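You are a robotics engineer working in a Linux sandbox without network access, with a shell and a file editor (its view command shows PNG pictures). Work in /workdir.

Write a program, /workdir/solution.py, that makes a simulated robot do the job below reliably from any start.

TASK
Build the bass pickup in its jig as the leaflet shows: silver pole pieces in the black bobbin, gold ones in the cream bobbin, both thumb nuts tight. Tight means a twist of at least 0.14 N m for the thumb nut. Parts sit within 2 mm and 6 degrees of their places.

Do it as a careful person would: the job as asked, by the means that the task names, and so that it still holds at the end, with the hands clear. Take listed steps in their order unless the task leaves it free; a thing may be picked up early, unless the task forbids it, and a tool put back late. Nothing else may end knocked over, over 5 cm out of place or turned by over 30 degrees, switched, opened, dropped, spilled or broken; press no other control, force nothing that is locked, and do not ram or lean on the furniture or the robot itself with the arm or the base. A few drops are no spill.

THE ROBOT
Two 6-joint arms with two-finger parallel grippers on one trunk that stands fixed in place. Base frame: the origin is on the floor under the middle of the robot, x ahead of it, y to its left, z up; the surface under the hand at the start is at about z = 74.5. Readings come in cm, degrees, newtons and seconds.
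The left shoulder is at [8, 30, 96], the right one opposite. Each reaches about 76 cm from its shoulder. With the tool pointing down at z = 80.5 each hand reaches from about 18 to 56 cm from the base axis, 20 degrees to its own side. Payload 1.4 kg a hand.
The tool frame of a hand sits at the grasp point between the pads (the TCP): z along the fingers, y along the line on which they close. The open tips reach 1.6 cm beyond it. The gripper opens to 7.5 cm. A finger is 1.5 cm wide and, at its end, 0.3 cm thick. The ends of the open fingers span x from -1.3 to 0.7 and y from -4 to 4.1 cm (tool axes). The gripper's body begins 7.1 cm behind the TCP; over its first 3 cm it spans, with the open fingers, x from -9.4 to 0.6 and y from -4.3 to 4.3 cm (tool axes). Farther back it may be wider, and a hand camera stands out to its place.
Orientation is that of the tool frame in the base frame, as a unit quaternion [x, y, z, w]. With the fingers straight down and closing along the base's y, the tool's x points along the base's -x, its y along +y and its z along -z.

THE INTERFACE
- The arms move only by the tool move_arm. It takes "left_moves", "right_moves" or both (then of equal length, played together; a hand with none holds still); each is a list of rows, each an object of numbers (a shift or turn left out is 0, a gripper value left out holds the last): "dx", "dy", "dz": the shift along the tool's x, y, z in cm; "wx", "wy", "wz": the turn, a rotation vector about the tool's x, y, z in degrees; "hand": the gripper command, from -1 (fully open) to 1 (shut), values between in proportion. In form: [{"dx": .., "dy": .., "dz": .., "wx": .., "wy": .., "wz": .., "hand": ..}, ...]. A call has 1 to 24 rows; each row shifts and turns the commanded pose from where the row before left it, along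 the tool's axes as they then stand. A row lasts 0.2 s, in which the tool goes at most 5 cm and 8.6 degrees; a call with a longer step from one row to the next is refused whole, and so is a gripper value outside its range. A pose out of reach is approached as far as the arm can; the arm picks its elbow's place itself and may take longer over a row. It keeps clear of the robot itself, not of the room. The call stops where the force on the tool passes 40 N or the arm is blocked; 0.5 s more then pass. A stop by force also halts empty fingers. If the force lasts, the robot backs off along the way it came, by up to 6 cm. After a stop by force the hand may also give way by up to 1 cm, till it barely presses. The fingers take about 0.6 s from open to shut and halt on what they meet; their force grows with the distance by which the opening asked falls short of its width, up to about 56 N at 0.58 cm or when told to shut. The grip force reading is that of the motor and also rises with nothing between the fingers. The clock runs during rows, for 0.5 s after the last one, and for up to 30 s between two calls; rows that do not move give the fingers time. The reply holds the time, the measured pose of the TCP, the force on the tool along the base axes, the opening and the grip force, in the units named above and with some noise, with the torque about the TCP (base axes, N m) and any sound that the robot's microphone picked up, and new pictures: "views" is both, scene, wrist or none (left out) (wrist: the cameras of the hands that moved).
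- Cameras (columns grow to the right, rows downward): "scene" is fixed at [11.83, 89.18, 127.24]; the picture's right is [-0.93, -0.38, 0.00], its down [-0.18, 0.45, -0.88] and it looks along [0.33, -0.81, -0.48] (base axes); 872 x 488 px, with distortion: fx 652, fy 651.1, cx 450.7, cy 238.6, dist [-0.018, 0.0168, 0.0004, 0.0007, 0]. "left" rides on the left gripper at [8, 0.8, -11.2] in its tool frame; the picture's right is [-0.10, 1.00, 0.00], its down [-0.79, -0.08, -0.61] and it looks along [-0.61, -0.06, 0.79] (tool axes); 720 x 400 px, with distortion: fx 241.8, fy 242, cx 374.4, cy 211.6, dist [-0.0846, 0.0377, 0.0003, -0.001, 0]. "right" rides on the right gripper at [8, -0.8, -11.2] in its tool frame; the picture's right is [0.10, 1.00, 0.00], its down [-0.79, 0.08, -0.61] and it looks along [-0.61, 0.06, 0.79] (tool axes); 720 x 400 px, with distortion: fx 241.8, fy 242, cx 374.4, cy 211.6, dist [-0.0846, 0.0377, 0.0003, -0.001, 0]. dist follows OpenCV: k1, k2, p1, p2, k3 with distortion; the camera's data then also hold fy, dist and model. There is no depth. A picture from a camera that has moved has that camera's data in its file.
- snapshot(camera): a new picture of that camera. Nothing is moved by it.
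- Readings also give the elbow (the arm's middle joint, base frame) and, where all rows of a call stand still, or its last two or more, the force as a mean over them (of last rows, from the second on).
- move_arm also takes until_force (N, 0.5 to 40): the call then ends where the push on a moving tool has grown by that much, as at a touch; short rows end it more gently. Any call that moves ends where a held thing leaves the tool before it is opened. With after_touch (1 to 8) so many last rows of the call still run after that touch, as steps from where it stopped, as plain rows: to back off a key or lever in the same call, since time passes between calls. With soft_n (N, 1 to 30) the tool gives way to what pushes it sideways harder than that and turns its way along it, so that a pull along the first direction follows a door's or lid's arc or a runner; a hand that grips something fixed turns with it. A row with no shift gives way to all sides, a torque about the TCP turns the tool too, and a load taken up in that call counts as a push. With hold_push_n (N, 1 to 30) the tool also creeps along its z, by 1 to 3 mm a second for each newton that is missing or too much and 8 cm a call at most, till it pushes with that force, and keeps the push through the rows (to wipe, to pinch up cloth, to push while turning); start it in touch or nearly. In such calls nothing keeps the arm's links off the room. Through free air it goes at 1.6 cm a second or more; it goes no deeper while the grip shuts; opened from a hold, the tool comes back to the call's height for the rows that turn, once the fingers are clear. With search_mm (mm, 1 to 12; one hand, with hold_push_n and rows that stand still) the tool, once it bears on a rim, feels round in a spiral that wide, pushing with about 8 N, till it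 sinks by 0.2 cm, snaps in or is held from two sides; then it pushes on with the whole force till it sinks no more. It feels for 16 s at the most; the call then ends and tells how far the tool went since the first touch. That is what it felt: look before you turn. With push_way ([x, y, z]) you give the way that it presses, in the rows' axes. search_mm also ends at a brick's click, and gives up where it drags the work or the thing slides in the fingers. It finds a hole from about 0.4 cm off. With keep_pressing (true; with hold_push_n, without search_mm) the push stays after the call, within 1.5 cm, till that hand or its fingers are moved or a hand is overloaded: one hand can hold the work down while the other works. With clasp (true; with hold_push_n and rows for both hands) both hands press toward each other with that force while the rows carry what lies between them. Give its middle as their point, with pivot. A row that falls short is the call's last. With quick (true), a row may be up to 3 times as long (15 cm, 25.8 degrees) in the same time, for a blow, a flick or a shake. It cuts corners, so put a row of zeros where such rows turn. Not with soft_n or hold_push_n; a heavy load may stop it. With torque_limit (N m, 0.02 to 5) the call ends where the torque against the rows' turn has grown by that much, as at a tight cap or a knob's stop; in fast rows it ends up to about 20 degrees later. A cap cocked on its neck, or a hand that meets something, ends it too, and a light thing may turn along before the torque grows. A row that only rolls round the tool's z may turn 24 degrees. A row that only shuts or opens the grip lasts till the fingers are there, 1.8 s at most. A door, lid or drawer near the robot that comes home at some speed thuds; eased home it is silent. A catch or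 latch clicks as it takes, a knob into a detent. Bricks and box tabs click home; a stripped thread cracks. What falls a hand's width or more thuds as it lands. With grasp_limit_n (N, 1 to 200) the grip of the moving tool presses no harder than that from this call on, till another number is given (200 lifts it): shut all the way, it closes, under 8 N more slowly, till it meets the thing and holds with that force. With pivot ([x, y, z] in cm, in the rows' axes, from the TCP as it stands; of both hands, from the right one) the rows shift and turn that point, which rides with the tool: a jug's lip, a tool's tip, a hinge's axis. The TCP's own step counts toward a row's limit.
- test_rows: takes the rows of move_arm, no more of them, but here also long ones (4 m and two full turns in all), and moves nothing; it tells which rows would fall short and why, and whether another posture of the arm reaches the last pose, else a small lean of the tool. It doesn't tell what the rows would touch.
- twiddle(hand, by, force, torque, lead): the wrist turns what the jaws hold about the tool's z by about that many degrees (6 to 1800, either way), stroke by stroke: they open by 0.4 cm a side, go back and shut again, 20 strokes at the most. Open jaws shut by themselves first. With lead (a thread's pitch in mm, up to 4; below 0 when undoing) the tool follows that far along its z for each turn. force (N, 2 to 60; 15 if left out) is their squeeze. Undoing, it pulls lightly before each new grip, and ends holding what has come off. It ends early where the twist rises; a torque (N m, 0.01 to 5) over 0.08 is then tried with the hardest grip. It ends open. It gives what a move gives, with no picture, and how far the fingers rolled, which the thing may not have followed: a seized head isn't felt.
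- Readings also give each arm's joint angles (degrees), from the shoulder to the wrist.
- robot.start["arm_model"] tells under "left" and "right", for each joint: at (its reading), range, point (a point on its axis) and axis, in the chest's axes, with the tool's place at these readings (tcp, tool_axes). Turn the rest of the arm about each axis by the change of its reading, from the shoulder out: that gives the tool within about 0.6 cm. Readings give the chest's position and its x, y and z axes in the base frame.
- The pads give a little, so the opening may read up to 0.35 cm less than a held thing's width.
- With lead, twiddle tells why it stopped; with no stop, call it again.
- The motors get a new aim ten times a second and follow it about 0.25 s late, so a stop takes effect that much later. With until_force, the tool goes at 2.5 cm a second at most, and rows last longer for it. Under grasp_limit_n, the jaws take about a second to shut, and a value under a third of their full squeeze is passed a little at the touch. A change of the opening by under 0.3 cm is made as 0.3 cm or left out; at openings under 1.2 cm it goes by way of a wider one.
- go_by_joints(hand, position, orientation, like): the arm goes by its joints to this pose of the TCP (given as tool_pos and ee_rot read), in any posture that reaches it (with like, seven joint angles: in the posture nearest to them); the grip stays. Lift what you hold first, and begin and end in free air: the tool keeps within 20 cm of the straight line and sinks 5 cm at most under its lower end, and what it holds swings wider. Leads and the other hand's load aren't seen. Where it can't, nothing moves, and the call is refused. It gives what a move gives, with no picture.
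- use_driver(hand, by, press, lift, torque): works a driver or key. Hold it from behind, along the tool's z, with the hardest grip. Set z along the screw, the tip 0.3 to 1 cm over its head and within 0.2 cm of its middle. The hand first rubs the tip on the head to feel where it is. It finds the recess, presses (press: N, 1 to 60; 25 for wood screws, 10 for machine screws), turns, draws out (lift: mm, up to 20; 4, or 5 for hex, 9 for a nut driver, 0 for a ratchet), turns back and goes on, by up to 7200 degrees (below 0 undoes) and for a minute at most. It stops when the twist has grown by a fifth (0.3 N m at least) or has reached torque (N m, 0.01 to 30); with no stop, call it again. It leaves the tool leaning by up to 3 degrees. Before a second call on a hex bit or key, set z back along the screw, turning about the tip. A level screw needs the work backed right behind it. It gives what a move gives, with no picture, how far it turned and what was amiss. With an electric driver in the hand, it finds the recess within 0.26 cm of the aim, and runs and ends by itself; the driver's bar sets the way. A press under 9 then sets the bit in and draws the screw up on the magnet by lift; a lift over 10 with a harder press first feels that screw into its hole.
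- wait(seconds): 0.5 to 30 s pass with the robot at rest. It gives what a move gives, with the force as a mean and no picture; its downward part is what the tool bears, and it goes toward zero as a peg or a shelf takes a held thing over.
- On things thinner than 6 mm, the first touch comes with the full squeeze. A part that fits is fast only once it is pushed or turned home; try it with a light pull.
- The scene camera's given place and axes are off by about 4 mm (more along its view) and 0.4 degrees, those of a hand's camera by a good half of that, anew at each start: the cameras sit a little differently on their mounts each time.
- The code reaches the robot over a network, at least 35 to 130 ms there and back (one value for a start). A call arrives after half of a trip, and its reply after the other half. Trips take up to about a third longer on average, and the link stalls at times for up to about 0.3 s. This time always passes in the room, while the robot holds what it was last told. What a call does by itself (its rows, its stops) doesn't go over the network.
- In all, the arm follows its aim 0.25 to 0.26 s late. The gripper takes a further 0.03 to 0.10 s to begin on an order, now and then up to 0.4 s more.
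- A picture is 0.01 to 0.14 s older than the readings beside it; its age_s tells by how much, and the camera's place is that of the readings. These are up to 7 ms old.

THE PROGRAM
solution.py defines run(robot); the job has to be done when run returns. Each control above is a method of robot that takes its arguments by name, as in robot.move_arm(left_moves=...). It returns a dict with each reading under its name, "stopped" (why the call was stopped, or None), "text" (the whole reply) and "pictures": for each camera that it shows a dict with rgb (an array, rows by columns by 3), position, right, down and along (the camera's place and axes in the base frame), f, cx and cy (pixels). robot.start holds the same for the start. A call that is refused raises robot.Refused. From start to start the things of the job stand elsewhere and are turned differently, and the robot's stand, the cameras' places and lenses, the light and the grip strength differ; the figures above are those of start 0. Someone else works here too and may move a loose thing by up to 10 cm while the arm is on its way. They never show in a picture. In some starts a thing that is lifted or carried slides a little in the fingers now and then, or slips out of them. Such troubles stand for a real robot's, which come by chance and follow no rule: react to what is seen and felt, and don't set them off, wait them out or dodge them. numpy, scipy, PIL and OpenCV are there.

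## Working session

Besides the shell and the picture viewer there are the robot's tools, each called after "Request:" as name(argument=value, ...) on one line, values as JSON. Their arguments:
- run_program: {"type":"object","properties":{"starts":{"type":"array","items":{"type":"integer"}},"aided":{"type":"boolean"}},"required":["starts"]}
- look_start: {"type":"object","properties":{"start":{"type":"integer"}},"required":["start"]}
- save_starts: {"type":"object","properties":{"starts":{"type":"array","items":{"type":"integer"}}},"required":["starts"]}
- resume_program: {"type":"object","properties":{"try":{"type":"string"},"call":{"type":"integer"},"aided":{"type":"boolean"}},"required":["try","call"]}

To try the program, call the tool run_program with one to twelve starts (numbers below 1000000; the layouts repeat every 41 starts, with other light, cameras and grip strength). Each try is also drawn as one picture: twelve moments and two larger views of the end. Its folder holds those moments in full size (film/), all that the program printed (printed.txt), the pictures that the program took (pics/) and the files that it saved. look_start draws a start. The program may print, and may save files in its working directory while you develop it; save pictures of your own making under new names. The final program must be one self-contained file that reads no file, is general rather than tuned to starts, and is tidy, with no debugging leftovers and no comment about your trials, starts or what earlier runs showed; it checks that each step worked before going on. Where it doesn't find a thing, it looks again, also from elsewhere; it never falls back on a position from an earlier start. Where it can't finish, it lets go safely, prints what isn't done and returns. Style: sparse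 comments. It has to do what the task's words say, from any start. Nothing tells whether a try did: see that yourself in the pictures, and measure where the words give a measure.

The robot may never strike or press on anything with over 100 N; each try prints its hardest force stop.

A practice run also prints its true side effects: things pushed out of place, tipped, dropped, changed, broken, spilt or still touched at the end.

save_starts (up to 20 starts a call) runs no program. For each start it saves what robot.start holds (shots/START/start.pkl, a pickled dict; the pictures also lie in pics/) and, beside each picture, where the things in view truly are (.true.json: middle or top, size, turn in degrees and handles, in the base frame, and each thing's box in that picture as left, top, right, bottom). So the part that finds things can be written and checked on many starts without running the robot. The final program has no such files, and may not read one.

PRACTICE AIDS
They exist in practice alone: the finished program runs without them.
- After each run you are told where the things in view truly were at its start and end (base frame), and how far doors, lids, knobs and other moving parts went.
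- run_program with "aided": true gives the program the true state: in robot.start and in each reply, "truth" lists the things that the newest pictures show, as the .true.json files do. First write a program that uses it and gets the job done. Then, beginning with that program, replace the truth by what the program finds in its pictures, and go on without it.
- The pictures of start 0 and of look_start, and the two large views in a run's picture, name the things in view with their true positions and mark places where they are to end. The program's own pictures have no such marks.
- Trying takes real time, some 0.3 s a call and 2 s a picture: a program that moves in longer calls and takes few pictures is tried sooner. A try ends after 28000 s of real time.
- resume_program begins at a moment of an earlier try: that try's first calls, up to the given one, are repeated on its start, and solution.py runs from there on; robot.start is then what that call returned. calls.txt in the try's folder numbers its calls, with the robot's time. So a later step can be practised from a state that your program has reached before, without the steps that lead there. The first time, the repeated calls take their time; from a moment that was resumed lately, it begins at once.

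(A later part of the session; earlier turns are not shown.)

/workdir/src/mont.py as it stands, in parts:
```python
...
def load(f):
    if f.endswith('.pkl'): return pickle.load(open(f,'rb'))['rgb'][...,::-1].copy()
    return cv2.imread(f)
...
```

```bash
cd /workdir; grep -v "look\|^ *cam" runs/069_start193/log.txt | head -50 | cut -c1-230; echo; sed -n 420,470p src/bench.py; grep -n "^TABLE\|^BOARD\|FELT_HEIGHT =\|^HOPELESS\|HOPELESS =" src/*.py; grep -n "def strain" -A16 src/arm.py; ls runs/069_start193 runs/059_start29 | grep state; python - <<'E'
import json,glob
for f in glob.glob('/workdir/shots/29/pics/*.true.json')[:1]:
    d=json.load(open(f)); print([t for t in (d if isinstance(d,list) else d['things']) if 'bobbin' in t['name']])
E
```

```text
found cover [ 11.94 -17.48   0.99] [ 0. -0.  1.] 0.00 TRUE[-0.04 -0.02  0.01] t0 y18 #48
found bobbin [-18.37  13.15  -0.29] [-0.   -0.01  1.  ] -0.71 TRUE[-0.03 -0.05 -0.01] t0 y-66 #48
found bobbin [14.36 17.8   0.37] [ 0.4  -0.01  0.92] 0.81 TRUE[-0.06 -0.1   0.03] t23 y-7 #48
found nut [-10.59  -0.47   1.05] [0.63 0.78 0.  ] 0.00 TRUE[-0.01 -0.03  0.05] t90 y51 #48
found nut [ -0.16 -21.66   1.09] [-0.97  0.23  0.  ] 0.00 TRUE[-0.04 -0.04  0.01] t90 y-14 #48
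found pole [-12.2   -6.32   1.06] [-0.  0.  1.] -0.72 TRUE[-0.    0.02  0.04] t0 y-41 #48
found pole [-23.68  -7.54   0.13] [-0.  0.  1.] -0.92 TRUE[-0.02 -0.06  0.07] t0 y-41 #48
found pole [-13.41  27.83   1.09] [-0. -0.  1.] -0.36 TRUE[ 0.01 -0.03  0.01] t0 y-69 #48
found pole [-9.9   9.12  1.07] [0. 0. 1.] 0.76 TRUE[-0.   -0.02  0.03] t0 y64 #48
found pole [-5.51 33.71  0.17] [0. 0. 1.] 0.71 TRUE[ 0.01 -0.11  0.03] t0 y72 #48
found pole [-9.94 35.33  0.17] [0. 0. 1.] 0.80 TRUE[ 0.04 -0.03  0.03] t0 y-42 #48
found pole [-14.7  -30.91  -0.5 ] [-0.99 -0.17  0.  ] -0.71 TRUE[-0.    0.01  0.1 ] t90 y11 #48
found pole [-22.32 -12.3    0.14] [0. 0. 1.] 0.38 TRUE[0.02 0.   0.06] t0 y27 #48
>>> cream bobbin
stud [ 0.04 -6.09  2.95] 0.5142334236467515 [(array([0. , 0. , 2.8]), -90.0)]
stud [0.   6.06 2.95] 0.43089826468476145 [(array([0. , 0. , 2.8]), -90.0)]
found bobbin [14.29 17.8   0.44] [ 0.4  -0.01  0.91] 0.41 TRUE[ 0.01 -0.1  -0.04] t23 y-7 #64
route bobbin [14.29 17.8   0.44] left cost inf direct inf start inf to [0.91 0.5  4.06] [ 0.17 -0.05  0.98] G [ 41.  41. -83.] [0.   0.95 3.81]
rough bobbin [14.29 17.8   0.44] left 14.0 [  0.33  90.74  20.    87.   -53.67  76.24] 2.2 [0.   0.95 3.81]
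Trying again: the bobbin is out of the hands' reach
stud [ 0.04 -6.08  2.95] 0.5011229126815329 [(array([0. , 0. , 2.8]), -90.0)]
stud [0.   6.08 2.95] 0.5146073340729832 [(array([0. , 0. , 2.8]), -90.0)]
found bobbin [14.67 17.71  0.32] [-0.58  0.1   0.81] 0.46 TRUE[-0.37 -0.01  0.08] t23 y-7 #82
route bobbin [14.67 17.71  0.32] left cost inf direct inf start inf to [0.91 0.5  4.06] [ 0.17 -0.05  0.98] G [ 41.  41. -83.] [0.   0.95 3.81]
rough bobbin [14.67 17.71  0.32] left 14.0 [  1.16  92.21  20.    37.4  -60.36  78.88] 2.2 [0.   0.95 3.81]
   beam 9 82.4 14.0 [15. 22. -3.] [15. 16. -6.]
   beam 16 83.0 14.0 [15. 26. -2.] [15. 20. -4.] [15. 15. -6.]
   beam 40 83.7 14.0 [15. 30. -4.] [15. 24. -6.] [15. 19. -3.] [15. 14. -2.]
   beam 50 85.7 14.0 [16. 33. -5.] [ 15.  28. -10.] [ 15.  23. -10.] [ 16.  26. -13.] [15. 18. -3.] [15. 13. -2.]
   beam 46 88.9 14.0 [16. 34. -9.] [ 15.  31. -10.] [15. 27. -2.] [16. 25.  7.]
   beam 49 93.3 14.0 [15. 31.  8.] [16. 34.  7.] [ 16.  30. -15.] [15. 23. -1.] [16. 27. 14.] [16. 21. 14.]
   beam 61 95.6 14.0 [15. 32. 10.] [15. 29.  3.] [16. 27. -9.] [16. 25. 15.] [16. 19. 13.]
   beam 53 97.8 14.0 [15. 34. 13.] [15. 30. 16.] [16. 29. -9.] [16. 23.  6.]
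   beam 27 100.5 14.0 [15. 35. 14.] [15. 32. 21.] [15. 30.  6.] [16. 27. -1.] [16. 22.  7.]
   beam 43 107.1 14.0 [14. 33. 27.] [16. 29.  2.] [15. 30. 24.] [16. 26.  3.]
push bobbin [14.67 17.71  0.32] yaw -6 left [14.86 21.69 -0.33] -3 [-0.43  0.75 -0.5 ] [13.54 20.52] [0.37 3.94] 1.0
  push from [-0.36 -0.77  0.06  0.25 -0.08  0.75] [-14.06  91.48  20.8    4.41  -2.39 -62.7 ] TRUE[-0.27 -0.01  0.08] t23 y-8 #90
  push to [ 0.28  0.03 -0.24 -0.03 -0.32 -0.1 ] [-10.34  87.8   30.61  -0.69  -5.51 -64.9 ] TRUE[ 0.34 -3.49  0.03] t0 y-1 #91
found bobbin [15.28 18.25 -0.22] [ 0.04 -0.01  1.  ] 0.33 TRUE[-0.08 -0.05 -0.08] t0 y-1 #97
route bobbin [15.28 18.25 -0.22] left cost inf direct inf start inf to [0.91 0.5  4.06] [ 0.17 -0.05  0.98] G [ 41.  41. -83.] [0.   0.95 3.81]
rough bobbin [15.28 18.25 -0.22] left 14.0 [  0.72  89.06  20.25  72.67 -54.1   86.51] 2.2 [0.   0.95 3.81]
   beam 6 86.2 14.0 [15. 17.  0.] [15. 20. -4.]
   beam 20 89.0 14.0 [16. 24. -2.] [15. 15.  0.] [16. 19. -8.]
   beam 18 90.0 14.0 [16. 28. -3.] [15. 23. 11.] [15. 14.  0.] [16. 17. -8.]
   beam 44 92.2 14.0 [17. 34. -5.] [16. 30. -1.] [15. 27.  6.] [15. 21.  9.] [16. 18. 10.] [16. 16. -8.]
   beam 52 95.7 14.0 [16. 33.  8.] [15. 30. 24.] [16. 25.  5.] [15. 20.  7.] [16. 22. -1.] [16. 17. 13.]
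   beam 38 100.2 14.0 [15. 29. 10.] [16. 24. -8.] [16. 21. -7.]
   beam 24 105.6 14.0 [15. 27. -3.] [15. 22.  1.] [16. 20. -9.]
   beam 39 106.6 14.0 [15. 31.  6.] [15. 26. -6.] [15. 23. -5.]
   beam 38 109.0 14.0 [15. 33. 10.] [15. 30. -0.] [ 15.  25. -11.] [16. 27.  6.] [15. 22. -9.]

        """Ends with the part in a hand that can put it at its goal."""
        before = part.paleness
        for count in range(10):
            for _ in range(2):
                if not part.sharp:
                    self.look_for(part)
            self.check_colour(part, before)
            cost, *grasp, target = self.route(part, goal)
            stuck = count == 0 and part.failures % 3 == 2
            if cost > (4.5 if stuck else 9) and self.ease(part, stuck):
                continue
            if np.isinf(cost):
                self.give_up(part, None, "is out of the hands' reach")
            self.pick(part, *grasp)
            if target is goal:
                return
            part.rests.append(target)
            self.lower(self.carry(target, 1.5))
        raise Trouble(f"the {part.shape.name} cannot be taken the right way")


REGRASP, HOPELESS = 2.0, 14.0
GRIP = {"pole": 25, "nut": 25, "bobbin": 28, "cover": 28}
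src/bench.py:441:REGRASP, HOPELESS = 2.0, 14.0
src/board.py:5:BOARD = ((-13.5, -31.0, TABLE), (13.5, 31.0, 0.0))
104:    def strain(self, T):
105-        """How awkward the arm's posture is with the tool at these poses; inf where it cannot get."""
106-        q, stretch = self.true_joints(T)
107-        q = q - self.joint_errors(self.x, gravity_torques(self.hand, [0, 45, 70, 45, 0, 0]))
108-        spares = np.minimum(q - JOINT_LOW, JOINT_HIGH - q)
109-        spare = spares[..., [0, 1, 3, 4, 5]].min(-1)
110-        cost = np.maximum(stretch - 45.5, 0) ** 2 / 6 + np.maximum(1 - spare / 12, 0) ** 2 * 2 + np.maximum(q[..., 2] - 140, 0) / 15
111-        fine = (stretch < LONGEST) & (spares.min(-1) > 0)
112-        P = placed(forward(self.hand, q[fine]), HAND_CORNERS)
113-        to_body = np.minimum(np.maximum(P - BEAM[1], BEAM[0] - P).max(-1), np.hypot(P[..., 0] - 6, np.abs(P[..., 1]) - 30) - 4).min(-1)
114-        cost[fine] += np.where(to_body > 1.7, 1.5 * np.maximum(3.0 - to_body, 0), np.inf)
115-        cost += sum(3 * np.exp(-((q - barred) ** 2).sum(-1) / 300) for barred in self.barred)
116-        return np.where(fine, cost, np.inf)
117-
118-    def look(self, picture=None):
119-        """Takes a picture and learns the hand's place from the board in it."""
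120-        view = View(picture or self.robot.snapshot(camera=self.hand)["pictures"][self.hand])
s00.state
s00.state
[{'name': 'wound bobbin', 'centre': [46.1, 8.1, 75.1], 'size': [8.8, 2.2, 1.3], 'yaw': 24.0, 'tilt': 0, 'foot_top_z': [74.5, 75.8], 'box': [366, 257, 411, 281]}, {'name': 'wound bobbin', 'centre': [78.8, 12.7, 75.8], 'size': [8.8, 2.2, 1.3], 'yaw': -97.0, 'tilt': 23, 'foot_top_z': [74.5, 77.0], 'box': [531, 223, 556, 244]}]
```

```bash
cd /workdir; cmp solution.py old/solution_092.py && echo same; grep -n "#" solution.py | cut -c1-190; grep -n "print(\|import \|open(\|pickle\|truth" solution.py; tail -62 solution.py
```

```text
same
253:# The work frame lies on the felt in the middle of the board, with x toward the leaflet.
342:# A finger's outline as its camera sees it (tool axes, y from the pad outward).
831:# Sections of a finger: z, back edge, thickness.
1045:            # The side of a silver pole mirrors what it stands on, so it counts only if it shows.
1105:            # The cover and the pocket are hollow, so a clear fit may reach into other things.
1115:# How each part may rest: its turn, the height and size of its trace, and how far it may tilt.
1597:        # A corner in a hole presses the part down, and felt then holds it fast.
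1724:            # A nut that is poised on its knurl may tip unseen as it is gripped, so it is better laid down first.
1887:# How far a part may stand above its seat, the share of its outline that has to show there, and the share that leaves no doubt.
1889:# The way of a bobbin's lowest corner from its seat, pressing beyond what stops it: x, y, z, pitch, roll.
1970:        # The roll costs reach.
6:import math
8:import cv2
9:import numpy as np
10:from scipy.spatial import ConvexHull
11:from scipy.spatial.transform import Rotation
1442:            print("On the way to a viewpoint:", trouble)
2195:                print("Trying again:", trouble)
2217:                print("On the way out:", trouble)
2242:    print("Not done: " + ", ".join(undone) if undone else "The pickup is built and both thumb nuts are tight.")

    def attempt(self, shape, shade, fit, *place):
        self.shade = shade
        for _ in range(ATTEMPTS):
            part = None
            try:
                if self.held:
                    self.set_down()
                self.measure_jig()
                part = self.choose(shape)
                fit(part, *place)
                part.fitted, self.jig_known = True, shape is POLE and sum(p.fitted for p in self.parts if p.shape is POLE) not in (3, 7)
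                return True
            except (Trouble, ValueError, self.robot.Refused) as trouble:
                print("Trying again:", trouble)
                self.jig_known = False
                if part:
                    part.failures += 1
        return False

    def steps_left(self):
        steps = [("cream bobbin", BOBBIN, 1, self.fit_bobbin, ROW), ("black bobbin", BOBBIN, -1, self.fit_bobbin, -ROW)]
        for name, shade, x in (("gold", -1, ROW), ("silver", 1, -ROW)):
            steps += [(f"{name} pole {k + 1}", POLE, shade, self.fit_pole, x, y) for k, y in enumerate(HOLE_ROW)]
        steps += [("cover", COVER, 0, self.fit_cover)] + [(f"thumb nut {k + 1}", NUT, 0, self.fit_nut, k) for k in (0, 1)]
        return steps[sum(p.fitted for p in self.parts):]

    def clear_hands(self):
        for _ in range(3):
            try:
                if self.held:
                    self.set_down()
                for hand in sorted(self.busy):
                    self.park(self.arms[hand])
                return
            except (Trouble, ValueError, self.robot.Refused) as trouble:
                print("On the way out:", trouble)

    def build(self):
        self.take_stock(self.survey())
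        for _, *step in self.steps_left():
            if not self.attempt(*step):
                break
        self.clear_hands()
        return [name for name, *_ in self.steps_left()]


def locate_board(robot):
    """Seeks the board with the fixed camera, and then with all cameras while the hands rise and draw aside."""
    board = find_board(View(robot.start["pictures"]["scene"]))
    for _ in range(3):
        if board is None:
            robot.move_arm(left_moves=[{"dy": 2.5, "dz": -1.0}] * 2, right_moves=[{"dy": -2.5, "dz": -1.0}] * 2)
            boards = (find_board(View(robot.snapshot(camera=name)["pictures"][name])) for name in ("scene", *HANDS))
            board = next((found for found in boards if found is not None), None)
    return board


def run(robot):
    board = locate_board(robot)
    undone = ["the board with the jig was not found"] if board is None else Job(robot, board).build()
    print("Not done: " + ", ".join(undone) if undone else "The pickup is built and both thumb nuts are tight.")
```

Request:
run_program(starts=[1060,1061,1062,1063,1064,1065,1066,1067,1068,1069,1070,1071])

```text
start 1060: the program ran to its end; ended at 1556 s after 1102 calls; force stops 0; side effects: none; picture: runs/093_start1060/film.png
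truly, at the start (base frame, cm): wound bobbin middle [59.9, -18.9, 76.0], turned -142.0 degrees; pole piece middle [43.9, -10.7, 75.6], turned -126.0 degrees; pole piece middle [27.8, -31.3, 76.5], turned -42.0 degrees; pole piece middle [51.4, -5.9, 75.6], turned 88.0 degrees; pole piece middle [65.4, -2.6, 75.6], turned -43.0 degrees; wound bobbin middle [52.2, -38.5, 76.0], turned -141.0 degrees; pole piece middle [19.8, -37.1, 75.6], turned -124.0 degrees; pole piece middle [23.6, -31.7, 75.6], turned 160.0 degrees; pole piece middle [26.3, -25.2, 75.6], turned 67.0 degrees; pole piece middle [53.2, -10.3, 76.5], turned 106.0 degrees; bass pickup cover middle [38.0, -50.1, 76.4], turned -136.0 degrees; thumb nut middle [36.0, -27.7, 76.5], turned -167.0 degrees; thumb nut middle [17.0, -49.0, 75.5], turned -45.0 degrees; pickup baseplate middle [45.6, -31.5, 78.2], turned -135.0 degrees; pickup kit board middle [45.6, -31.5, 76.1], turned -135.0 degrees; pickup leaflet middle [65.1, -49.9, 87.8], turned -132.0 degrees
truly, at the end (base frame, cm): wound bobbin middle [44.7, -30.8, 78.3], turned -136.0 degrees; pole piece middle [46.7, -28.8, 78.8], turned 145.0 degrees; pole piece middle [45.4, -30.1, 78.8], turned -57.0 degrees; pole piece middle [44.0, -31.4, 78.8], turned -12.0 degrees; pole piece middle [42.6, -32.7, 78.8], turned 144.0 degrees; wound bobbin middle [46.3, -32.5, 78.3], turned -136.0 degrees; pole piece middle [48.4, -30.5, 78.8], turned -35.0 degrees; pole piece middle [44.3, -34.5, 78.8], turned 33.0 degrees; pole piece middle [45.6, -33.1, 78.8], turned 109.0 degrees; pole piece middle [47.0, -31.8, 78.8], turned -102.0 degrees; bass pickup cover middle [45.6, -31.6, 78.7], turned 44.0 degrees; thumb nut middle [41.1, -35.9, 79.5], turned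 107.0 degrees; thumb nut middle [49.9, -27.4, 79.5], turned -3.0 degrees; pickup baseplate middle [45.5, -31.6, 78.2], turned -136.0 degrees; pickup kit board middle [45.5, -31.6, 76.1], turned -136.0 degrees; pickup leaflet middle [65.1, -49.9, 87.8], turned -132.0 degrees
truly, parts that move: piano eighth octave c key slides from 0 (shut) to 10 (open) mm: -0 at the start, -0 to -0 on the way, -0 at the end; piano seventh octave a key slides from 0 (shut) to 10 (open) mm: -0 at the start, -0 to -0 on the way, -0 at the end; piano seventh octave b key slides from 0 (shut) to 10 (open) mm: -0 at the start, -0 to -0 on the way, -0 at the end
Trying again: the arm fell short
Trying again: the arm fell short
The pickup is built and both thumb nuts are tight.

start 1061: the program ran to its end; ended at 1588 s after 1081 calls; force stops 0; side effects: none; picture: runs/093_start1061/film.png
truly, at the start (base frame, cm): wound bobbin middle [67.0, -18.9, 76.0], turned -142.0 degrees; pole piece middle [72.0, -2.8, 75.6], turned 163.0 degrees; pole piece middle [25.8, -41.1, 76.5], turned 105.0 degrees; pole piece middle [47.5, -20.1, 76.5], turned -105.0 degrees; pole piece middle [60.0, -9.5, 76.5], turned 168.0 degrees; wound bobbin middle [68.2, -33.6, 76.0], turned 78.0 degrees; pole piece middle [30.0, -35.9, 76.5], turned -147.0 degrees; pole piece middle [26.5, -37.4, 75.6], turned -53.0 degrees; pole piece middle [24.0, -47.5, 75.6], turned -61.0 degrees; pole piece middle [67.9, 0.1, 75.6], turned -18.0 degrees; bass pickup cover middle [49.9, -50.1, 76.4], turned -168.0 degrees; thumb nut middle [33.6, -48.3, 76.5], turned 27.0 degrees; thumb nut middle [23.0, -54.2, 75.5], turned 143.0 degrees; pickup baseplate middle [52.7, -31.5, 78.2], turned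 -135.0 degrees; pickup kit board middle [52.7, -31.5, 76.1], turned -135.0 degrees
truly, at the end (base frame, cm): wound bobbin middle [51.9, -30.6, 78.3], turned -136.0 degrees; pole piece middle [51.2, -31.3, 78.8], turned -104.0 degrees; pole piece middle [49.8, -32.6, 78.8], turned 168.0 degrees; pole piece middle [52.6, -30.0, 78.8], turned -160.0 degrees; pole piece middle [53.9, -28.6, 78.8], turned 143.0 degrees; wound bobbin middle [53.5, -32.3, 78.3], turned 44.0 degrees; pole piece middle [54.2, -31.7, 78.8], turned 135.0 degrees; pole piece middle [51.4, -34.3, 78.8], turned -118.0 degrees; pole piece middle [52.8, -33.0, 78.8], turned -18.0 degrees; pole piece middle [55.5, -30.3, 78.8], turned 126.0 degrees; bass pickup cover middle [52.7, -31.4, 78.7], turned -136.0 degrees; thumb nut middle [48.2, -35.7, 79.5], turned 89.0 degrees; thumb nut middle [57.0, -27.2, 79.5], turned 90.0 degrees; pickup baseplate middle [52.6, -31.5, 78.2], turned -136.0 degrees; pickup kit board middle [52.6, -31.5, 76.1], turned -136.0 degrees
truly, parts that move: piano eighth octave c key slides from 0 (shut) to 10 (open) mm: -0 at the start, -0 to -0 on the way, -0 at the end; piano seventh octave a key slides from 0 (shut) to 10 (open) mm: -0 at the start, -0 to -0 on the way, -0 at the end; piano seventh octave b key slides from 0 (shut) to 10 (open) mm: -0 at the start, -0 to -0 on the way, -0 at the end
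Trying again: the pole is not where it was
Trying again: the pole is not where it was
Trying again: the pole is not where it was
Trying again: the pole is not where it was
The pickup is built and both thumb nuts are tight.

start 1062: the program ran to its end; ended at 1532 s after 1154 calls; force stops 0; side effects: none; picture: runs/093_start1062/film.png
truly, at the start (base frame, cm): wound bobbin middle [35.2, 26.8, 75.9], turned -3.0 degrees; pole piece middle [41.5, 50.5, 75.6], turned -45.0 degrees; pole piece middle [36.4, -5.4, 76.5], turned -80.0 degrees; pole piece middle [46.9, 25.8, 76.5], turned 60.0 degrees; pole piece middle [35.5, 39.6, 75.6], turned -48.0 degrees; wound bobbin middle [57.8, 15.2, 76.0], turned -116.0 degrees; pole piece middle [37.1, -2.0, 76.5], turned 57.0 degrees; pole piece middle [37.5, -13.1, 76.5], turned -167.0 degrees; pole piece middle [43.5, 7.8, 76.5], turned 147.0 degrees; pole piece middle [38.4, 48.3, 75.6], turned 4.0 degrees; bass pickup cover middle [57.4, 2.7, 76.4], turned 178.0 degrees; thumb nut middle [36.5, 12.5, 76.5], turned 142.0 degrees; thumb nut middle [49.4, -5.3, 76.5], turned -46.0 degrees; pickup baseplate middle [49.5, 15.0, 78.2], turned -90.0 degrees; pickup kit board middle [49.5, 15.0, 76.1], turned -90.0 degrees
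truly, at the end (base frame, cm): wound bobbin middle [48.3, 14.9, 78.3], turned 89.0 degrees; pole piece middle [48.3, 14.0, 78.8], turned 114.0 degrees; pole piece middle [48.3, 12.1, 78.8], turned -78.0 degrees; pole piece middle [48.4, 17.8, 78.8], turned 17.0 degrees; pole piece middle [48.3, 15.9, 78.8], turned 33.0 degrees; wound bobbin middle [50.7, 14.9, 78.3], turned -91.0 degrees; pole piece middle [50.7, 15.9, 78.8], turned 72.0 degrees; pole piece middle [50.7, 14.0, 78.8], turned -143.0 degrees; pole piece middle [50.7, 12.1, 78.8], turned 115.0 degrees; pole piece middle [50.8, 17.8, 78.8], turned -80.0 degrees; bass pickup cover middle [49.5, 15.0, 78.7], turned 89.0 degrees; thumb nut middle [49.4, 8.8, 79.5], turned 76.0 degrees; thumb nut middle [49.6, 21.0, 79.5], turned 105.0 degrees; yellow band t-shirt middle [51.2, 65.8, 78.0], its own corners (two of the hem, then the upper outer ends) [[55.4, 68.4, 74.6], [51.5, 64.7, 74.6], [39.9, 68.5, 74.6], [48.2, 69.4, 74.6]], the middle of its top edge [48.1, 67.9, 80.3], 16% lying open
truly, parts that move: piano eighth octave c key slides from 0 (shut) to 10 (open) mm: -0 at the start, -0 to -0 on the way, -0 at the end
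Trying again: the pole will not go on
The pickup is built and both thumb nuts are tight.

start 1063: the program ran to its end; ended at 1614 s after 1092 calls; force stops 0; side effects: none; picture: runs/093_start1063/film.png
truly, at the start (base frame, cm): wound bobbin middle [40.8, 8.2, 76.0], turned 34.0 degrees; pole piece middle [51.6, 7.1, 76.5], turned -32.0 degrees; pole piece middle [42.5, -15.8, 76.5], turned -173.0 degrees; pole piece middle [43.6, 16.4, 76.5], turned 72.0 degrees; pole piece middle [49.1, -0.4, 76.5], turned -120.0 degrees; wound bobbin middle [67.2, -2.1, 76.0], turned 83.0 degrees; pole piece middle [44.7, -13.1, 76.5], turned 6.0 degrees; pole piece middle [42.0, -31.8, 76.5], turned -139.0 degrees; pole piece middle [46.9, -11.3, 76.5], turned -3.0 degrees; pole piece middle [51.5, 4.2, 76.5], turned 26.0 degrees; bass pickup cover middle [62.0, -25.0, 76.4], turned -95.0 degrees; thumb nut middle [50.0, -14.8, 76.4], turned -19.0 degrees; thumb nut middle [53.5, -19.6, 76.4], turned -59.0 degrees; pickup baseplate middle [54.5, -5.0, 78.2], turned -90.0 degrees; pickup kit board middle [54.5, -5.0, 76.1], turned -90.0 degrees
truly, at the end (base frame, cm): pole piece middle [53.3, -4.1, 78.8], turned -21.0 degrees; pole piece middle [53.3, -2.2, 78.8], turned 71.0 degrees; pole piece middle [53.3, -7.9, 78.8], turned 32.0 degrees; pole piece middle [53.3, -6.0, 78.8], turned -137.0 degrees; pole piece middle [55.6, -4.1, 78.8], turned 123.0 degrees; pole piece middle [55.7, -2.2, 78.8], turned 101.0 degrees; pole piece middle [55.6, -6.0, 78.8], turned -60.0 degrees; pole piece middle [55.6, -7.9, 78.8], turned -79.0 degrees; bass pickup cover middle [54.4, -5.0, 78.7], turned -91.0 degrees; thumb nut middle [54.4, -11.2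, 79.5], turned 74.0 degrees; thumb nut middle [54.6, 1.0, 79.5], turned 127.0 degrees
truly, parts that move: piano eighth octave c key slides from 0 (shut) to 10 (open) mm: -0 at the start, -0 to -0 on the way, -0 at the end; piano seventh octave b key slides from 0 (shut) to 10 (open) mm: -0 at the start, -0 to -0 on the way, -0 at the end; piano seventh octave a key slides from 0 (shut) to 10 (open) mm: -0 at the start, -0 to -0 on the way, -0 at the end
Trying again: stopped in row 3 (right hand): the held thing left the tool; the commanded pose is now the measured one
The pickup is built and both thumb nuts are tight.

start 1064: the program ran to its end; ended at 1489 s after 1045 calls; force stops 0; side effects: none; picture: runs/093_start1064/film.png
truly, at the start (base frame, cm): wound bobbin middle [36.3, 3.4, 76.0], turned 160.0 degrees; pole piece middle [51.8, 6.4, 76.5], turned -162.0 degrees; pole piece middle [36.7, -17.3, 76.5], turned 103.0 degrees; pole piece middle [31.7, 14.1, 75.6], turned -126.0 degrees; pole piece middle [38.3, 28.9, 75.6], turned -60.0 degrees; wound bobbin middle [58.5, 2.4, 76.0], turned 133.0 degrees; pole piece middle [40.6, -33.2, 76.5], turned 29.0 degrees; pole piece middle [32.2, -22.5, 75.6], turned -3.0 degrees; pole piece middle [36.7, -27.4, 76.5], turned -1.0 degrees; pole piece middle [46.2, 4.5, 76.5], turned -43.0 degrees; bass pickup cover middle [59.4, -24.0, 76.4], turned -11.0 degrees; thumb nut middle [34.2, -7.0, 75.6], turned -32.0 degrees; thumb nut middle [48.8, -21.2, 76.5], turned -29.0 degrees; pickup baseplate middle [49.5, -5.0, 78.2], turned -90.0 degrees; pickup kit board middle [49.5, -5.0, 76.1], turned -90.0 degrees; yellow band t-shirt middle [51.2, 45.8, 78.0], its own corners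 (two of the hem, then the upper outer ends) [[55.4, 48.4, 74.6], [51.5, 44.7, 74.6], [39.9, 48.5, 74.6], [48.2, 49.4, 74.6]], the middle of its top edge [48.0, 47.9, 80.3], 16% lying open
truly, at the end (base frame, cm): wound bobbin middle [48.4, -5.0, 78.3], turned 89.0 degrees; pole piece middle [48.4, -2.2, 78.8], turned -146.0 degrees; pole piece middle [48.3, -6.0, 78.8], turned -74.0 degrees; pole piece middle [48.4, -4.1, 78.8], turned -137.0 degrees; pole piece middle [48.3, -7.9, 78.8], turned -101.0 degrees; wound bobbin middle [50.7, -5.1, 78.3], turned 89.0 degrees; pole piece middle [50.8, -2.2, 78.8], turned 143.0 degrees; pole piece middle [50.7, -6.0, 78.8], turned -168.0 degrees; pole piece middle [50.8, -4.1, 78.8], turned 33.0 degrees; pole piece middle [50.7, -7.9, 78.8], turned -95.0 degrees; bass pickup cover middle [49.5, -5.0, 78.7], turned 89.0 degrees; thumb nut middle [49.4, -11.1, 79.5], turned 112.0 degrees; thumb nut middle [49.6, 1.1, 79.5], turned 106.0 degrees; yellow band t-shirt middle [51.2, 45.8, 78.0], its own corners (two of the hem, then the upper outer ends) [[55.4, 48.4, 74.6], [51.5, 44.7, 74.6], [39.9, 48.5, 74.6], [48.2, 49.4, 74.6]], the middle of its top edge [48.0, 47.9, 80.3], 16% lying open
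The pickup is built and both thumb nuts are tight.

start 1065: the program ran to its end; ended at 1407 s after 958 calls; force stops 0; side effects: none; picture: runs/093_start1065/film.png
truly, at the start (base frame, cm): wound bobbin middle [33.7, 25.4, 75.7], turned -167.0 degrees; pole piece middle [37.9, 12.3, 76.5], turned -40.0 degrees; pole piece middle [39.5, -7.9, 76.5], turned 48.0 degrees; pole piece middle [27.1, 15.3, 75.6], turned 10.0 degrees; pole piece middle [41.0, 23.6, 76.5], turned -84.0 degrees; wound bobbin middle [64.2, 22.1, 75.8], turned 110.0 degrees; pole piece middle [36.9, -21.4, 76.5], turned -121.0 degrees; pole piece middle [39.3, -18.9, 76.5], turned 74.0 degrees; pole piece middle [36.2, -12.3, 76.5], turned -60.0 degrees; pole piece middle [32.3, 42.7, 75.6], turned 6.0 degrees; bass pickup cover middle [60.5, -0.2, 76.4], turned 104.0 degrees; thumb nut middle [32.6, 0.6, 75.5], turned 63.0 degrees; thumb nut middle [46.2, -25.1, 76.5], turned 179.0 degrees; pickup baseplate middle [49.5, 5.0, 78.2], turned -90.0 degrees; pickup kit board middle [49.5, 5.0, 76.1], turned -90.0 degrees; yellow band t-shirt middle [51.2, 55.8, 78.0], its own corners (two of the hem, then the upper outer ends) [[55.4, 58.4, 74.6], [51.5, 54.7, 74.6], [39.9, 58.5, 74.6], [48.2, 59.4, 74.6]], the middle of its top edge [48.0, 57.9, 80.3], 16% lying open
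truly, at the end (base frame, cm): wound bobbin middle [48.4, 5.0, 78.3], turned -91.0 degrees; pole piece middle [48.3, 4.0, 78.8], turned 17.0 degrees; pole piece middle [48.4, 7.8, 78.8], turned 109.0 degrees; pole piece middle [48.3, 2.1, 78.8], turned 103.0 degrees; pole piece middle [48.4, 5.9, 78.8], turned -125.0 degrees; wound bobbin middle [50.7, 4.9, 78.3], turned 89.0 degrees; pole piece middle [50.7, 5.9, 78.8], turned 70.0 degrees; pole piece middle [50.7, 2.1, 78.8], turned 118.0 degrees; pole piece middle [50.8, 7.8, 78.8], turned -31.0 degrees; pole piece middle [50.7, 4.0, 78.8], turned 168.0 degrees; bass pickup cover middle [49.5, 5.0, 78.7], turned 89.0 degrees; thumb nut middle [49.4, -1.1, 79.5], turned -64.0 degrees; thumb nut middle [49.6, 11.1, 79.5], turned 36.0 degrees; yellow band t-shirt middle [51.2, 55.8, 78.0], its own corners (two of the hem, then the upper outer ends) [[55.4, 58.4, 74.6], [51.5, 54.7, 74.6], [39.9, 58.5, 74.6], [48.2, 59.4, 74.6]], the middle of its top edge [48.0, 57.9, 80.3], 16% lying open
truly, parts that move: piano eighth octave c key slides from 0 (shut) to 10 (open) mm: -0 at the start, -0 to -0 on the way, -0 at the end
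Trying again: stopped in row 15 (right hand): the held thing left the tool; the commanded pose is now the measured one
The pickup is built and both thumb nuts are tight.

start 1066: the program ran to its end; ended at 1406 s after 957 calls; force stops 0; side effects: none; picture: runs/093_start1066/film.png
truly, at the start (base frame, cm): wound bobbin middle [38.6, 30.0, 76.0], turned 79.0 degrees; pole piece middle [47.1, 21.5, 76.5], turned -180.0 degrees; pole piece middle [35.7, -21.8, 75.6], turned 71.0 degrees; pole piece middle [48.8, 47.9, 75.6], turned 6.0 degrees; pole piece middle [37.8, 20.1, 76.5], turned 158.0 degrees; wound bobbin middle [57.3, 14.7, 76.0], turned 99.0 degrees; pole piece middle [28.6, -11.8, 75.6], turned -88.0 degrees; pole piece middle [30.2, 2.8, 75.6], turned -21.0 degrees; pole piece middle [42.8, 3.8, 76.5], turned 109.0 degrees; pole piece middle [29.2, 14.9, 75.6], turned -11.0 degrees; bass pickup cover middle [60.7, -8.7, 76.4], turned -115.0 degrees; thumb nut middle [48.6, -15.4, 76.4], turned -23.0 degrees; thumb nut middle [46.4, -0.1, 76.5], turned 63.0 degrees; pickup baseplate middle [49.5, 10.0, 78.2], turned -90.0 degrees; pickup kit board middle [49.5, 10.0, 76.1], turned -90.0 degrees; piano eighth octave c key middle [62.6, -52.5, 72.7], slid to -0.0 (shut 0.0, open 1.0)
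truly, at the end (base frame, cm): wound bobbin middle [48.3, 10.0, 78.3], turned 89.0 degrees; pole piece middle [48.3, 12.9, 78.8], turned 123.0 degrees; pole piece middle [48.3, 7.2, 78.8], turned -63.0 degrees; pole piece middle [48.3, 9.1, 78.8], turned 167.0 degrees; pole piece middle [48.3, 11.0, 78.8], turned 168.0 degrees; wound bobbin middle [50.7, 10.0, 78.3], turned 89.0 degrees; pole piece middle [50.6, 9.0, 78.8], turned -43.0 degrees; pole piece middle [50.7, 12.8, 78.8], turned 79.0 degrees; pole piece middle [50.6, 7.2, 78.8], turned 93.0 degrees; pole piece middle [50.7, 11.0, 78.8], turned 101.0 degrees; bass pickup cover middle [49.5, 10.1, 78.7], turned -91.0 degrees; thumb nut middle [49.4, 3.9, 79.5], turned 3.0 degrees; thumb nut middle [49.5, 16.1, 79.5], turned 118.0 degrees; yellow band t-shirt middle [51.2, 60.8, 78.0], its own corners (two of the hem, then the upper outer ends) [[55.4, 63.4, 74.6], [51.5, 59.7, 74.6], [39.9, 63.5, 74.6], [48.2, 64.4, 74.6]], the middle of its top edge [48.1, 62.9, 80.3], 16% lying open
truly, parts that move: piano eighth octave c key slides from 0 (shut) to 10 (open) mm: -0 at the start, -0 to -0 on the way, -0 at the end
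The pickup is built and both thumb nuts are tight.

start 1067: the program ran to its end; ended at 1754 s after 1308 calls; force stops 0; side effects: none; picture: runs/093_start1067/film.png
truly, at the start (base frame, cm): wound bobbin middle [59.9, -2.1, 75.6], turned 50.0 degrees; pole piece middle [59.0, -28.6, 76.5], turned -74.0 degrees; pole piece middle [32.2, -31.1, 75.0], turned -140.0 degrees; pole piece middle [69.9, -6.4, 75.6], turned 68.0 degrees; pole piece middle [59.5, -11.2, 76.5], turned -99.0 degrees; wound bobbin middle [57.5, -40.0, 76.0], turned 93.0 degrees; pole piece middle [36.5, -33.4, 76.5], turned -150.0 degrees; pole piece middle [18.1, -32.4, 75.6], turned 107.0 degrees; pole piece middle [24.9, -31.0, 75.6], turned 69.0 degrees; pole piece middle [47.4, -25.6, 76.5], turned -22.0 degrees; bass pickup cover middle [46.5, -55.6, 76.4], turned 27.0 degrees; thumb nut middle [37.3, -46.5, 76.9], turned -135.0 degrees; thumb nut middle [40.9, -24.7, 76.5], turned 84.0 degrees; pickup baseplate middle [49.1, -35.0, 78.2], turned -135.0 degrees; pickup kit board middle [49.1, -35.0, 76.1], turned -135.0 degrees; pickup leaflet middle [69.3, -55.1, 87.8], turned -135.0 degrees
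truly, at the end (base frame, cm): pole piece middle [46.1, -36.2, 78.8], turned 33.0 degrees; pole piece middle [47.5, -34.9, 78.8], turned -155.0 degrees; pole piece middle [48.9, -33.6, 78.8], turned 10.0 degrees; pole piece middle [50.3, -32.3, 78.8], turned -148.0 degrees; pole piece middle [50.5, -35.3, 78.8], turned 123.0 degrees; pole piece middle [51.9, -34.0, 78.8], turned -35.0 degrees; pole piece middle [47.8, -38.0, 78.8], turned 123.0 degrees; pole piece middle [49.2, -36.7, 78.8], turned -29.0 degrees; bass pickup cover middle [49.0, -35.1, 78.7], turned 44.0 degrees; thumb nut middle [44.6, -39.4, 79.5], turned -59.0 degrees; thumb nut middle [53.4, -30.9, 79.5], turned 70.0 degrees; pickup baseplate middle [49.0, -35.2, 78.2], turned -136.0 degrees; pickup kit board middle [49.0, -35.2, 76.1], turned -136.0 degrees
truly, parts that move: piano seventh octave a key slides from 0 (shut) to 10 (open) mm: -0 at the start, -0 to -0 on the way, -0 at the end; piano seventh octave b key slides from 0 (shut) to 10 (open) mm: -0 at the start, -0 to -0 on the way, -0 at the end; piano eighth octave c key slides from 0 (shut) to 10 (open) mm: -0 at the start, -0 to -0 on the way, -0 at the end; piano seventh octave g key slides from 0 (shut) to 10 (open) mm: -0 at the start, -0 to -0 on the way, -0 at the end; piano seventh octave f key slides from 0 (shut) to 10 (open) mm: -0 at the start, -0 to -0 on the way, -0 at the end; piano seventh octave e key slides from 0 (shut) to 10 (open) mm: -0 at the start, -0 to -0 on the way, -0 at the end
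On the way to a viewpoint: the arm fell short
Trying again: the pole will not go on
The pickup is built and both thumb nuts are tight.

start 1068: the program ran to its end; ended at 1728 s after 1245 calls; force stops 0; side effects: none; picture: runs/093_start1068/film.png
truly, at the start (base frame, cm): wound bobbin middle [55.7, 19.0, 76.0], turned -97.0 degrees; pole piece middle [35.0, 9.7, 75.6], turned 120.0 degrees; pole piece middle [49.4, -6.3, 76.5], turned 97.0 degrees; pole piece middle [43.4, 19.8, 76.5], turned 109.0 degrees; pole piece middle [53.1, 34.0, 75.6], turned -61.0 degrees; wound bobbin middle [63.6, 9.0, 76.0], turned -177.0 degrees; pole piece middle [47.8, -32.2, 75.0], turned 179.0 degrees; pole piece middle [41.2, -20.0, 76.5], turned -74.0 degrees; pole piece middle [42.8, -17.6, 76.5], turned -13.0 degrees; pole piece middle [44.3, 28.5, 76.5], turned -124.0 degrees; bass pickup cover middle [64.4, -14.8, 76.4], turned 75.0 degrees; thumb nut middle [45.2, 0.9, 76.5], turned -107.0 degrees; thumb nut middle [54.4, -30.3, 76.5], turned -131.0 degrees; pickup baseplate middle [54.5, 0.0, 78.2], turned -90.0 degrees; pickup kit board middle [54.5, 0.0, 76.1], turned -90.0 degrees
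truly, at the end (base frame, cm): wound bobbin middle [53.3, -0.1, 78.3], turned -91.0 degrees; pole piece middle [53.3, -1.0, 78.8], turned -165.0 degrees; pole piece middle [53.3, 2.8, 78.8], turned 38.0 degrees; pole piece middle [53.2, -2.9, 78.8], turned -150.0 degrees; pole piece middle [53.3, 0.9, 78.8], turned -95.0 degrees; pole piece middle [55.6, 0.9, 78.8], turned -104.0 degrees; pole piece middle [55.6, -1.0, 78.8], turned 168.0 degrees; pole piece middle [55.6, -2.9, 78.8], turned -160.0 degrees; pole piece middle [55.7, 2.8, 78.8], turned -109.0 degrees; bass pickup cover middle [54.4, 0.0, 78.7], turned 89.0 degrees; thumb nut middle [54.4, -6.2, 79.5], turned -159.0 degrees; thumb nut middle [54.5, 6.0, 79.5], turned -151.0 degrees; yellow band t-shirt middle [56.2, 50.8, 78.0], its own corners (two of the hem, then the upper outer ends) [[60.4, 53.4, 74.6], [56.5, 49.7, 74.6], [44.9, 53.5, 74.6], [53.2, 54.4, 74.6]], the middle of its top edge [53.0, 52.9, 80.3], 16% lying open
truly, parts that move: piano eighth octave c key slides from 0 (shut) to 10 (open) mm: -0 at the start, -0 to -0 on the way, -0 at the end
The pickup is built and both thumb nuts are tight.

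start 1069: the program ran to its end; ended at 1443 s after 1011 calls; force stops 0; side effects: none; picture: runs/093_start1069/film.png
truly, at the start (base frame, cm): wound bobbin middle [63.4, -22.4, 76.0], turned -142.0 degrees; pole piece middle [55.7, -9.6, 76.5], turned 68.0 degrees; pole piece middle [21.4, -49.9, 76.5], turned 126.0 degrees; pole piece middle [49.6, -26.2, 76.5], turned -174.0 degrees; pole piece middle [50.8, -15.9, 76.5], turned -164.0 degrees; wound bobbin middle [61.4, -38.5, 76.0], turned 57.0 degrees; pole piece middle [25.2, -46.2, 76.5], turned -125.0 degrees; pole piece middle [27.5, -41.4, 76.5], turned -77.0 degrees; pole piece middle [29.9, -35.4, 76.5], turned -93.0 degrees; pole piece middle [58.3, -10.5, 76.5], turned -69.0 degrees; bass pickup cover middle [49.7, -47.9, 76.4], turned 51.0 degrees; thumb nut middle [39.5, -28.5, 76.4], turned -3.0 degrees; thumb nut middle [41.0, -40.8, 76.4], turned -50.0 degrees; pickup baseplate middle [49.1, -35.0, 78.2], turned -135.0 degrees; pickup kit board middle [49.1, -35.0, 76.1], turned -135.0 degrees
truly, at the end (base frame, cm): wound bobbin middle [48.4, -34.2, 78.3], turned -136.0 degrees; pole piece middle [47.7, -34.8, 78.8], turned 2.0 degrees; pole piece middle [50.4, -32.2, 78.8], turned 145.0 degrees; pole piece middle [49.1, -33.5, 78.8], turned -125.0 degrees; wound bobbin middle [50.0, -35.9, 78.3], turned 44.0 degrees; pole piece middle [48.0, -37.9, 78.8], turned -49.0 degrees; pole piece middle [50.7, -35.2, 78.8], turned -14.0 degrees; bass pickup cover middle [49.2, -35.0, 78.7], turned -136.0 degrees; thumb nut middle [44.8, -39.3, 79.5], turned 99.0 degrees; thumb nut middle [53.5, -30.8, 79.5], turned 91.0 degrees; pickup baseplate middle [49.1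, -35.0, 78.2], turned -136.0 degrees; pickup kit board middle [49.2, -35.0, 76.1], turned -136.0 degrees
truly, parts that move: piano seventh octave g key slides from 0 (shut) to 10 (open) mm: -0 at the start, -0 to -0 on the way, -0 at the end; piano seventh octave a key slides from 0 (shut) to 10 (open) mm: -0 at the start, -0 to -0 on the way, -0 at the end; piano seventh octave b key slides from 0 (shut) to 10 (open) mm: -0 at the start, -0 to -0 on the way, -0 at the end; piano eighth octave c key slides from 0 (shut) to 10 (open) mm: -0 at the start, -0 to -0 on the way, -0 at the end
Trying again: the bobbin cannot be reached
The pickup is built and both thumb nuts are tight.

start 1070: the program ran to its end; ended at 1936 s after 1299 calls; force stops 0; side effects: none; picture: runs/093_start1070/film.png
truly, at the start (base frame, cm): wound bobbin middle [36.9, 18.5, 75.1], turned 74.0 degrees; pole piece middle [50.1, 17.6, 76.5], turned 116.0 degrees; pole piece middle [50.0, -9.8, 76.5], turned -54.0 degrees; pole piece middle [50.9, 35.0, 76.5], turned 107.0 degrees; pole piece middle [48.5, 39.3, 75.6], turned -161.0 degrees; wound bobbin middle [74.9, 14.6, 75.1], turned -91.0 degrees; pole piece middle [47.6, -25.0, 76.5], turned 12.0 degrees; pole piece middle [49.8, -19.5, 76.5], turned 112.0 degrees; pole piece middle [47.3, -11.6, 76.5], turned 25.0 degrees; pole piece middle [56.4, 15.9, 76.5], turned -161.0 degrees; bass pickup cover middle [68.4, -10.0, 76.4], turned 172.0 degrees; thumb nut middle [43.7, 4.0, 75.6], turned -26.0 degrees; thumb nut middle [57.2, -15.4, 76.5], turned -52.0 degrees; pickup baseplate middle [59.5, 5.0, 78.2], turned -90.0 degrees; pickup kit board middle [59.5, 5.0, 76.1], turned -90.0 degrees
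truly, at the end (base frame, cm): pole piece middle [58.3, 4.0, 78.8], turned -175.0 degrees; pole piece middle [58.3, 5.9, 78.8], turned -40.0 degrees; pole piece middle [58.3, 2.1, 78.8], turned 34.0 degrees; pole piece middle [58.4, 7.8, 78.8], turned 168.0 degrees; pole piece middle [60.7, 3.9, 78.8], turned -9.0 degrees; pole piece middle [60.6, 2.0, 78.8], turned 34.0 degrees; pole piece middle [60.7, 5.8, 78.8], turned 36.0 degrees; pole piece middle [60.7, 7.8, 78.8], turned 146.0 degrees; bass pickup cover middle [59.5, 5.0, 78.7], turned -90.0 degrees; thumb nut middle [59.4, -1.2, 79.5], turned 23.0 degrees; thumb nut middle [59.5, 11.0, 79.5], turned 115.0 degrees
truly, parts that move: piano seventh octave b key slides from 0 (shut) to 10 (open) mm: -0 at the start, -0 to -0 on the way, -0 at the end; piano eighth octave c key slides from 0 (shut) to 10 (open) mm: -0 at the start, -0 to -0 on the way, -0 at the end; piano seventh octave a sharp key slides from 0 (shut) to 10 (open) mm: -0 at the start, -0 to -0 on the way, -0 at the end
Trying again: the cover is not down in its place
Trying again: the nut is not where it was
The pickup is built and both thumb nuts are tight.

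start 1071: the program ran to its end; ended at 1678 s after 1211 calls; force stops 0; side effects: none; picture: runs/093_start1071/film.png
truly, at the start (base frame, cm): wound bobbin middle [40.6, 7.7, 76.0], turned 149.0 degrees; pole piece middle [51.7, 5.5, 76.5], turned -179.0 degrees; pole piece middle [40.1, -20.4, 75.6], turned 85.0 degrees; pole piece middle [34.8, 19.2, 75.6], turned 103.0 degrees; pole piece middle [42.1, 16.7, 76.5], turned 113.0 degrees; wound bobbin middle [64.8, 1.2, 76.0], turned 175.0 degrees; pole piece middle [41.5, -29.4, 76.5], turned -90.0 degrees; pole piece middle [43.9, -21.1, 76.5], turned -73.0 degrees; pole piece middle [42.0, -14.8, 76.5], turned -48.0 degrees; pole piece middle [42.2, 30.3, 75.6], turned 60.0 degrees; bass pickup cover middle [65.0, -20.7, 76.4], turned -119.0 degrees; thumb nut middle [38.8, -7.1, 75.6], turned -17.0 degrees; thumb nut middle [52.3, -29.9, 76.5], turned -77.0 degrees; pickup baseplate middle [54.5, -5.0, 78.2], turned -90.0 degrees; pickup kit board middle [54.5, -5.0, 76.1], turned -90.0 degrees
truly, at the end (base frame, cm): pole piece middle [53.3, -2.2, 78.8], turned -147.0 degrees; pole piece middle [53.2, -7.9, 78.8], turned -147.0 degrees; pole piece middle [53.2, -4.1, 78.8], turned 100.0 degrees; pole piece middle [53.2, -6.0, 78.8], turned 123.0 degrees; pole piece middle [55.6, -7.9, 78.8], turned -22.0 degrees; pole piece middle [55.6, -2.2, 78.8], turned -60.0 degrees; pole piece middle [55.6, -4.2, 78.8], turned -133.0 degrees; pole piece middle [55.6, -6.0, 78.8], turned 169.0 degrees; bass pickup cover middle [54.4, -5.0, 78.7], turned -91.0 degrees; thumb nut middle [54.5, 1.0, 79.5], turned 80.0 degrees; thumb nut middle [54.3, -11.2, 79.5], turned 132.0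 degrees; yellow band t-shirt middle [56.2, 45.8, 78.0], its own corners (two of the hem, then the upper outer ends) [[60.4, 48.4, 74.6], [56.5, 44.7, 74.6], [44.9, 48.5, 74.6], [53.2, 49.4, 74.6]], the middle of its top edge [53.0, 47.9, 80.3], 16% lying open
truly, parts that move: piano eighth octave c key slides from 0 (shut) to 10 (open) mm: -0 at the start, -0 to -0 on the way, -0 at the end
The pickup is built and both thumb nuts are tight.
```

```bash
cd /workdir; cmp solution.py runs/093_start1071/solution.py && echo "solution.py is the tested file"; grep -c "left the tool\|slipped" runs/09[23]_start*/printed.txt | grep -v ":0"; python - <<'E'
import glob,cv2,json,numpy as np
C={1060:(45.6,-31.5),1061:(52.7,-31.5),1062:(49.5,15),1063:(54.5,-5),1064:(49.5,-5),1065:(49.5,5),1066:(49.5,10),1067:(49.1,-35),1068:(54.5,0),1069:(49.1,-35),1070:(59.5,5),1071:(54.5,-5)}
tiles=[]
for s in C:
    f=sorted(glob.glob(f'runs/093_start{s}/pics/*.png'),key=lambda x:int(x.split('/')[-1].split('_')[0]))[-2]
    j=json.load(open(f[:-3]+'json')); j=j.get('camera',j) if isinstance(j.get('camera'),dict) else j
    P=np.array([*C[s],79.5])-j['position']; x,y,z=(P@j[k] for k in ('right','down','along'))
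    u,v=j['cx']+j['f']*x/z,j['cy']+j['f']*y/z; k=400/(j['f']*19/z)
    t=cv2.warpAffine(cv2.imread(f),np.float32([[k,0,200-k*u],[0,k,150-k*v]]),(400,300),flags=cv2.INTER_CUBIC)
    t=np.uint8(255*(t/255.)**.7); cv2.putText(t,str(s),(5,20),0,.7,(255,255,255),2); tiles.append(t)
cv2.imwrite('tmp/ends093.png',np.vstack([np.hstack(tiles[i:i+4]) for i in (0,4,8)]))
E
```

```text
solution.py is the tested file
runs/092_start1048/printed.txt:1
runs/092_start1050/printed.txt:1
runs/092_start1051/printed.txt:1
runs/092_start1056/printed.txt:1
runs/093_start1063/printed.txt:1
runs/093_start1065/printed.txt:1
```

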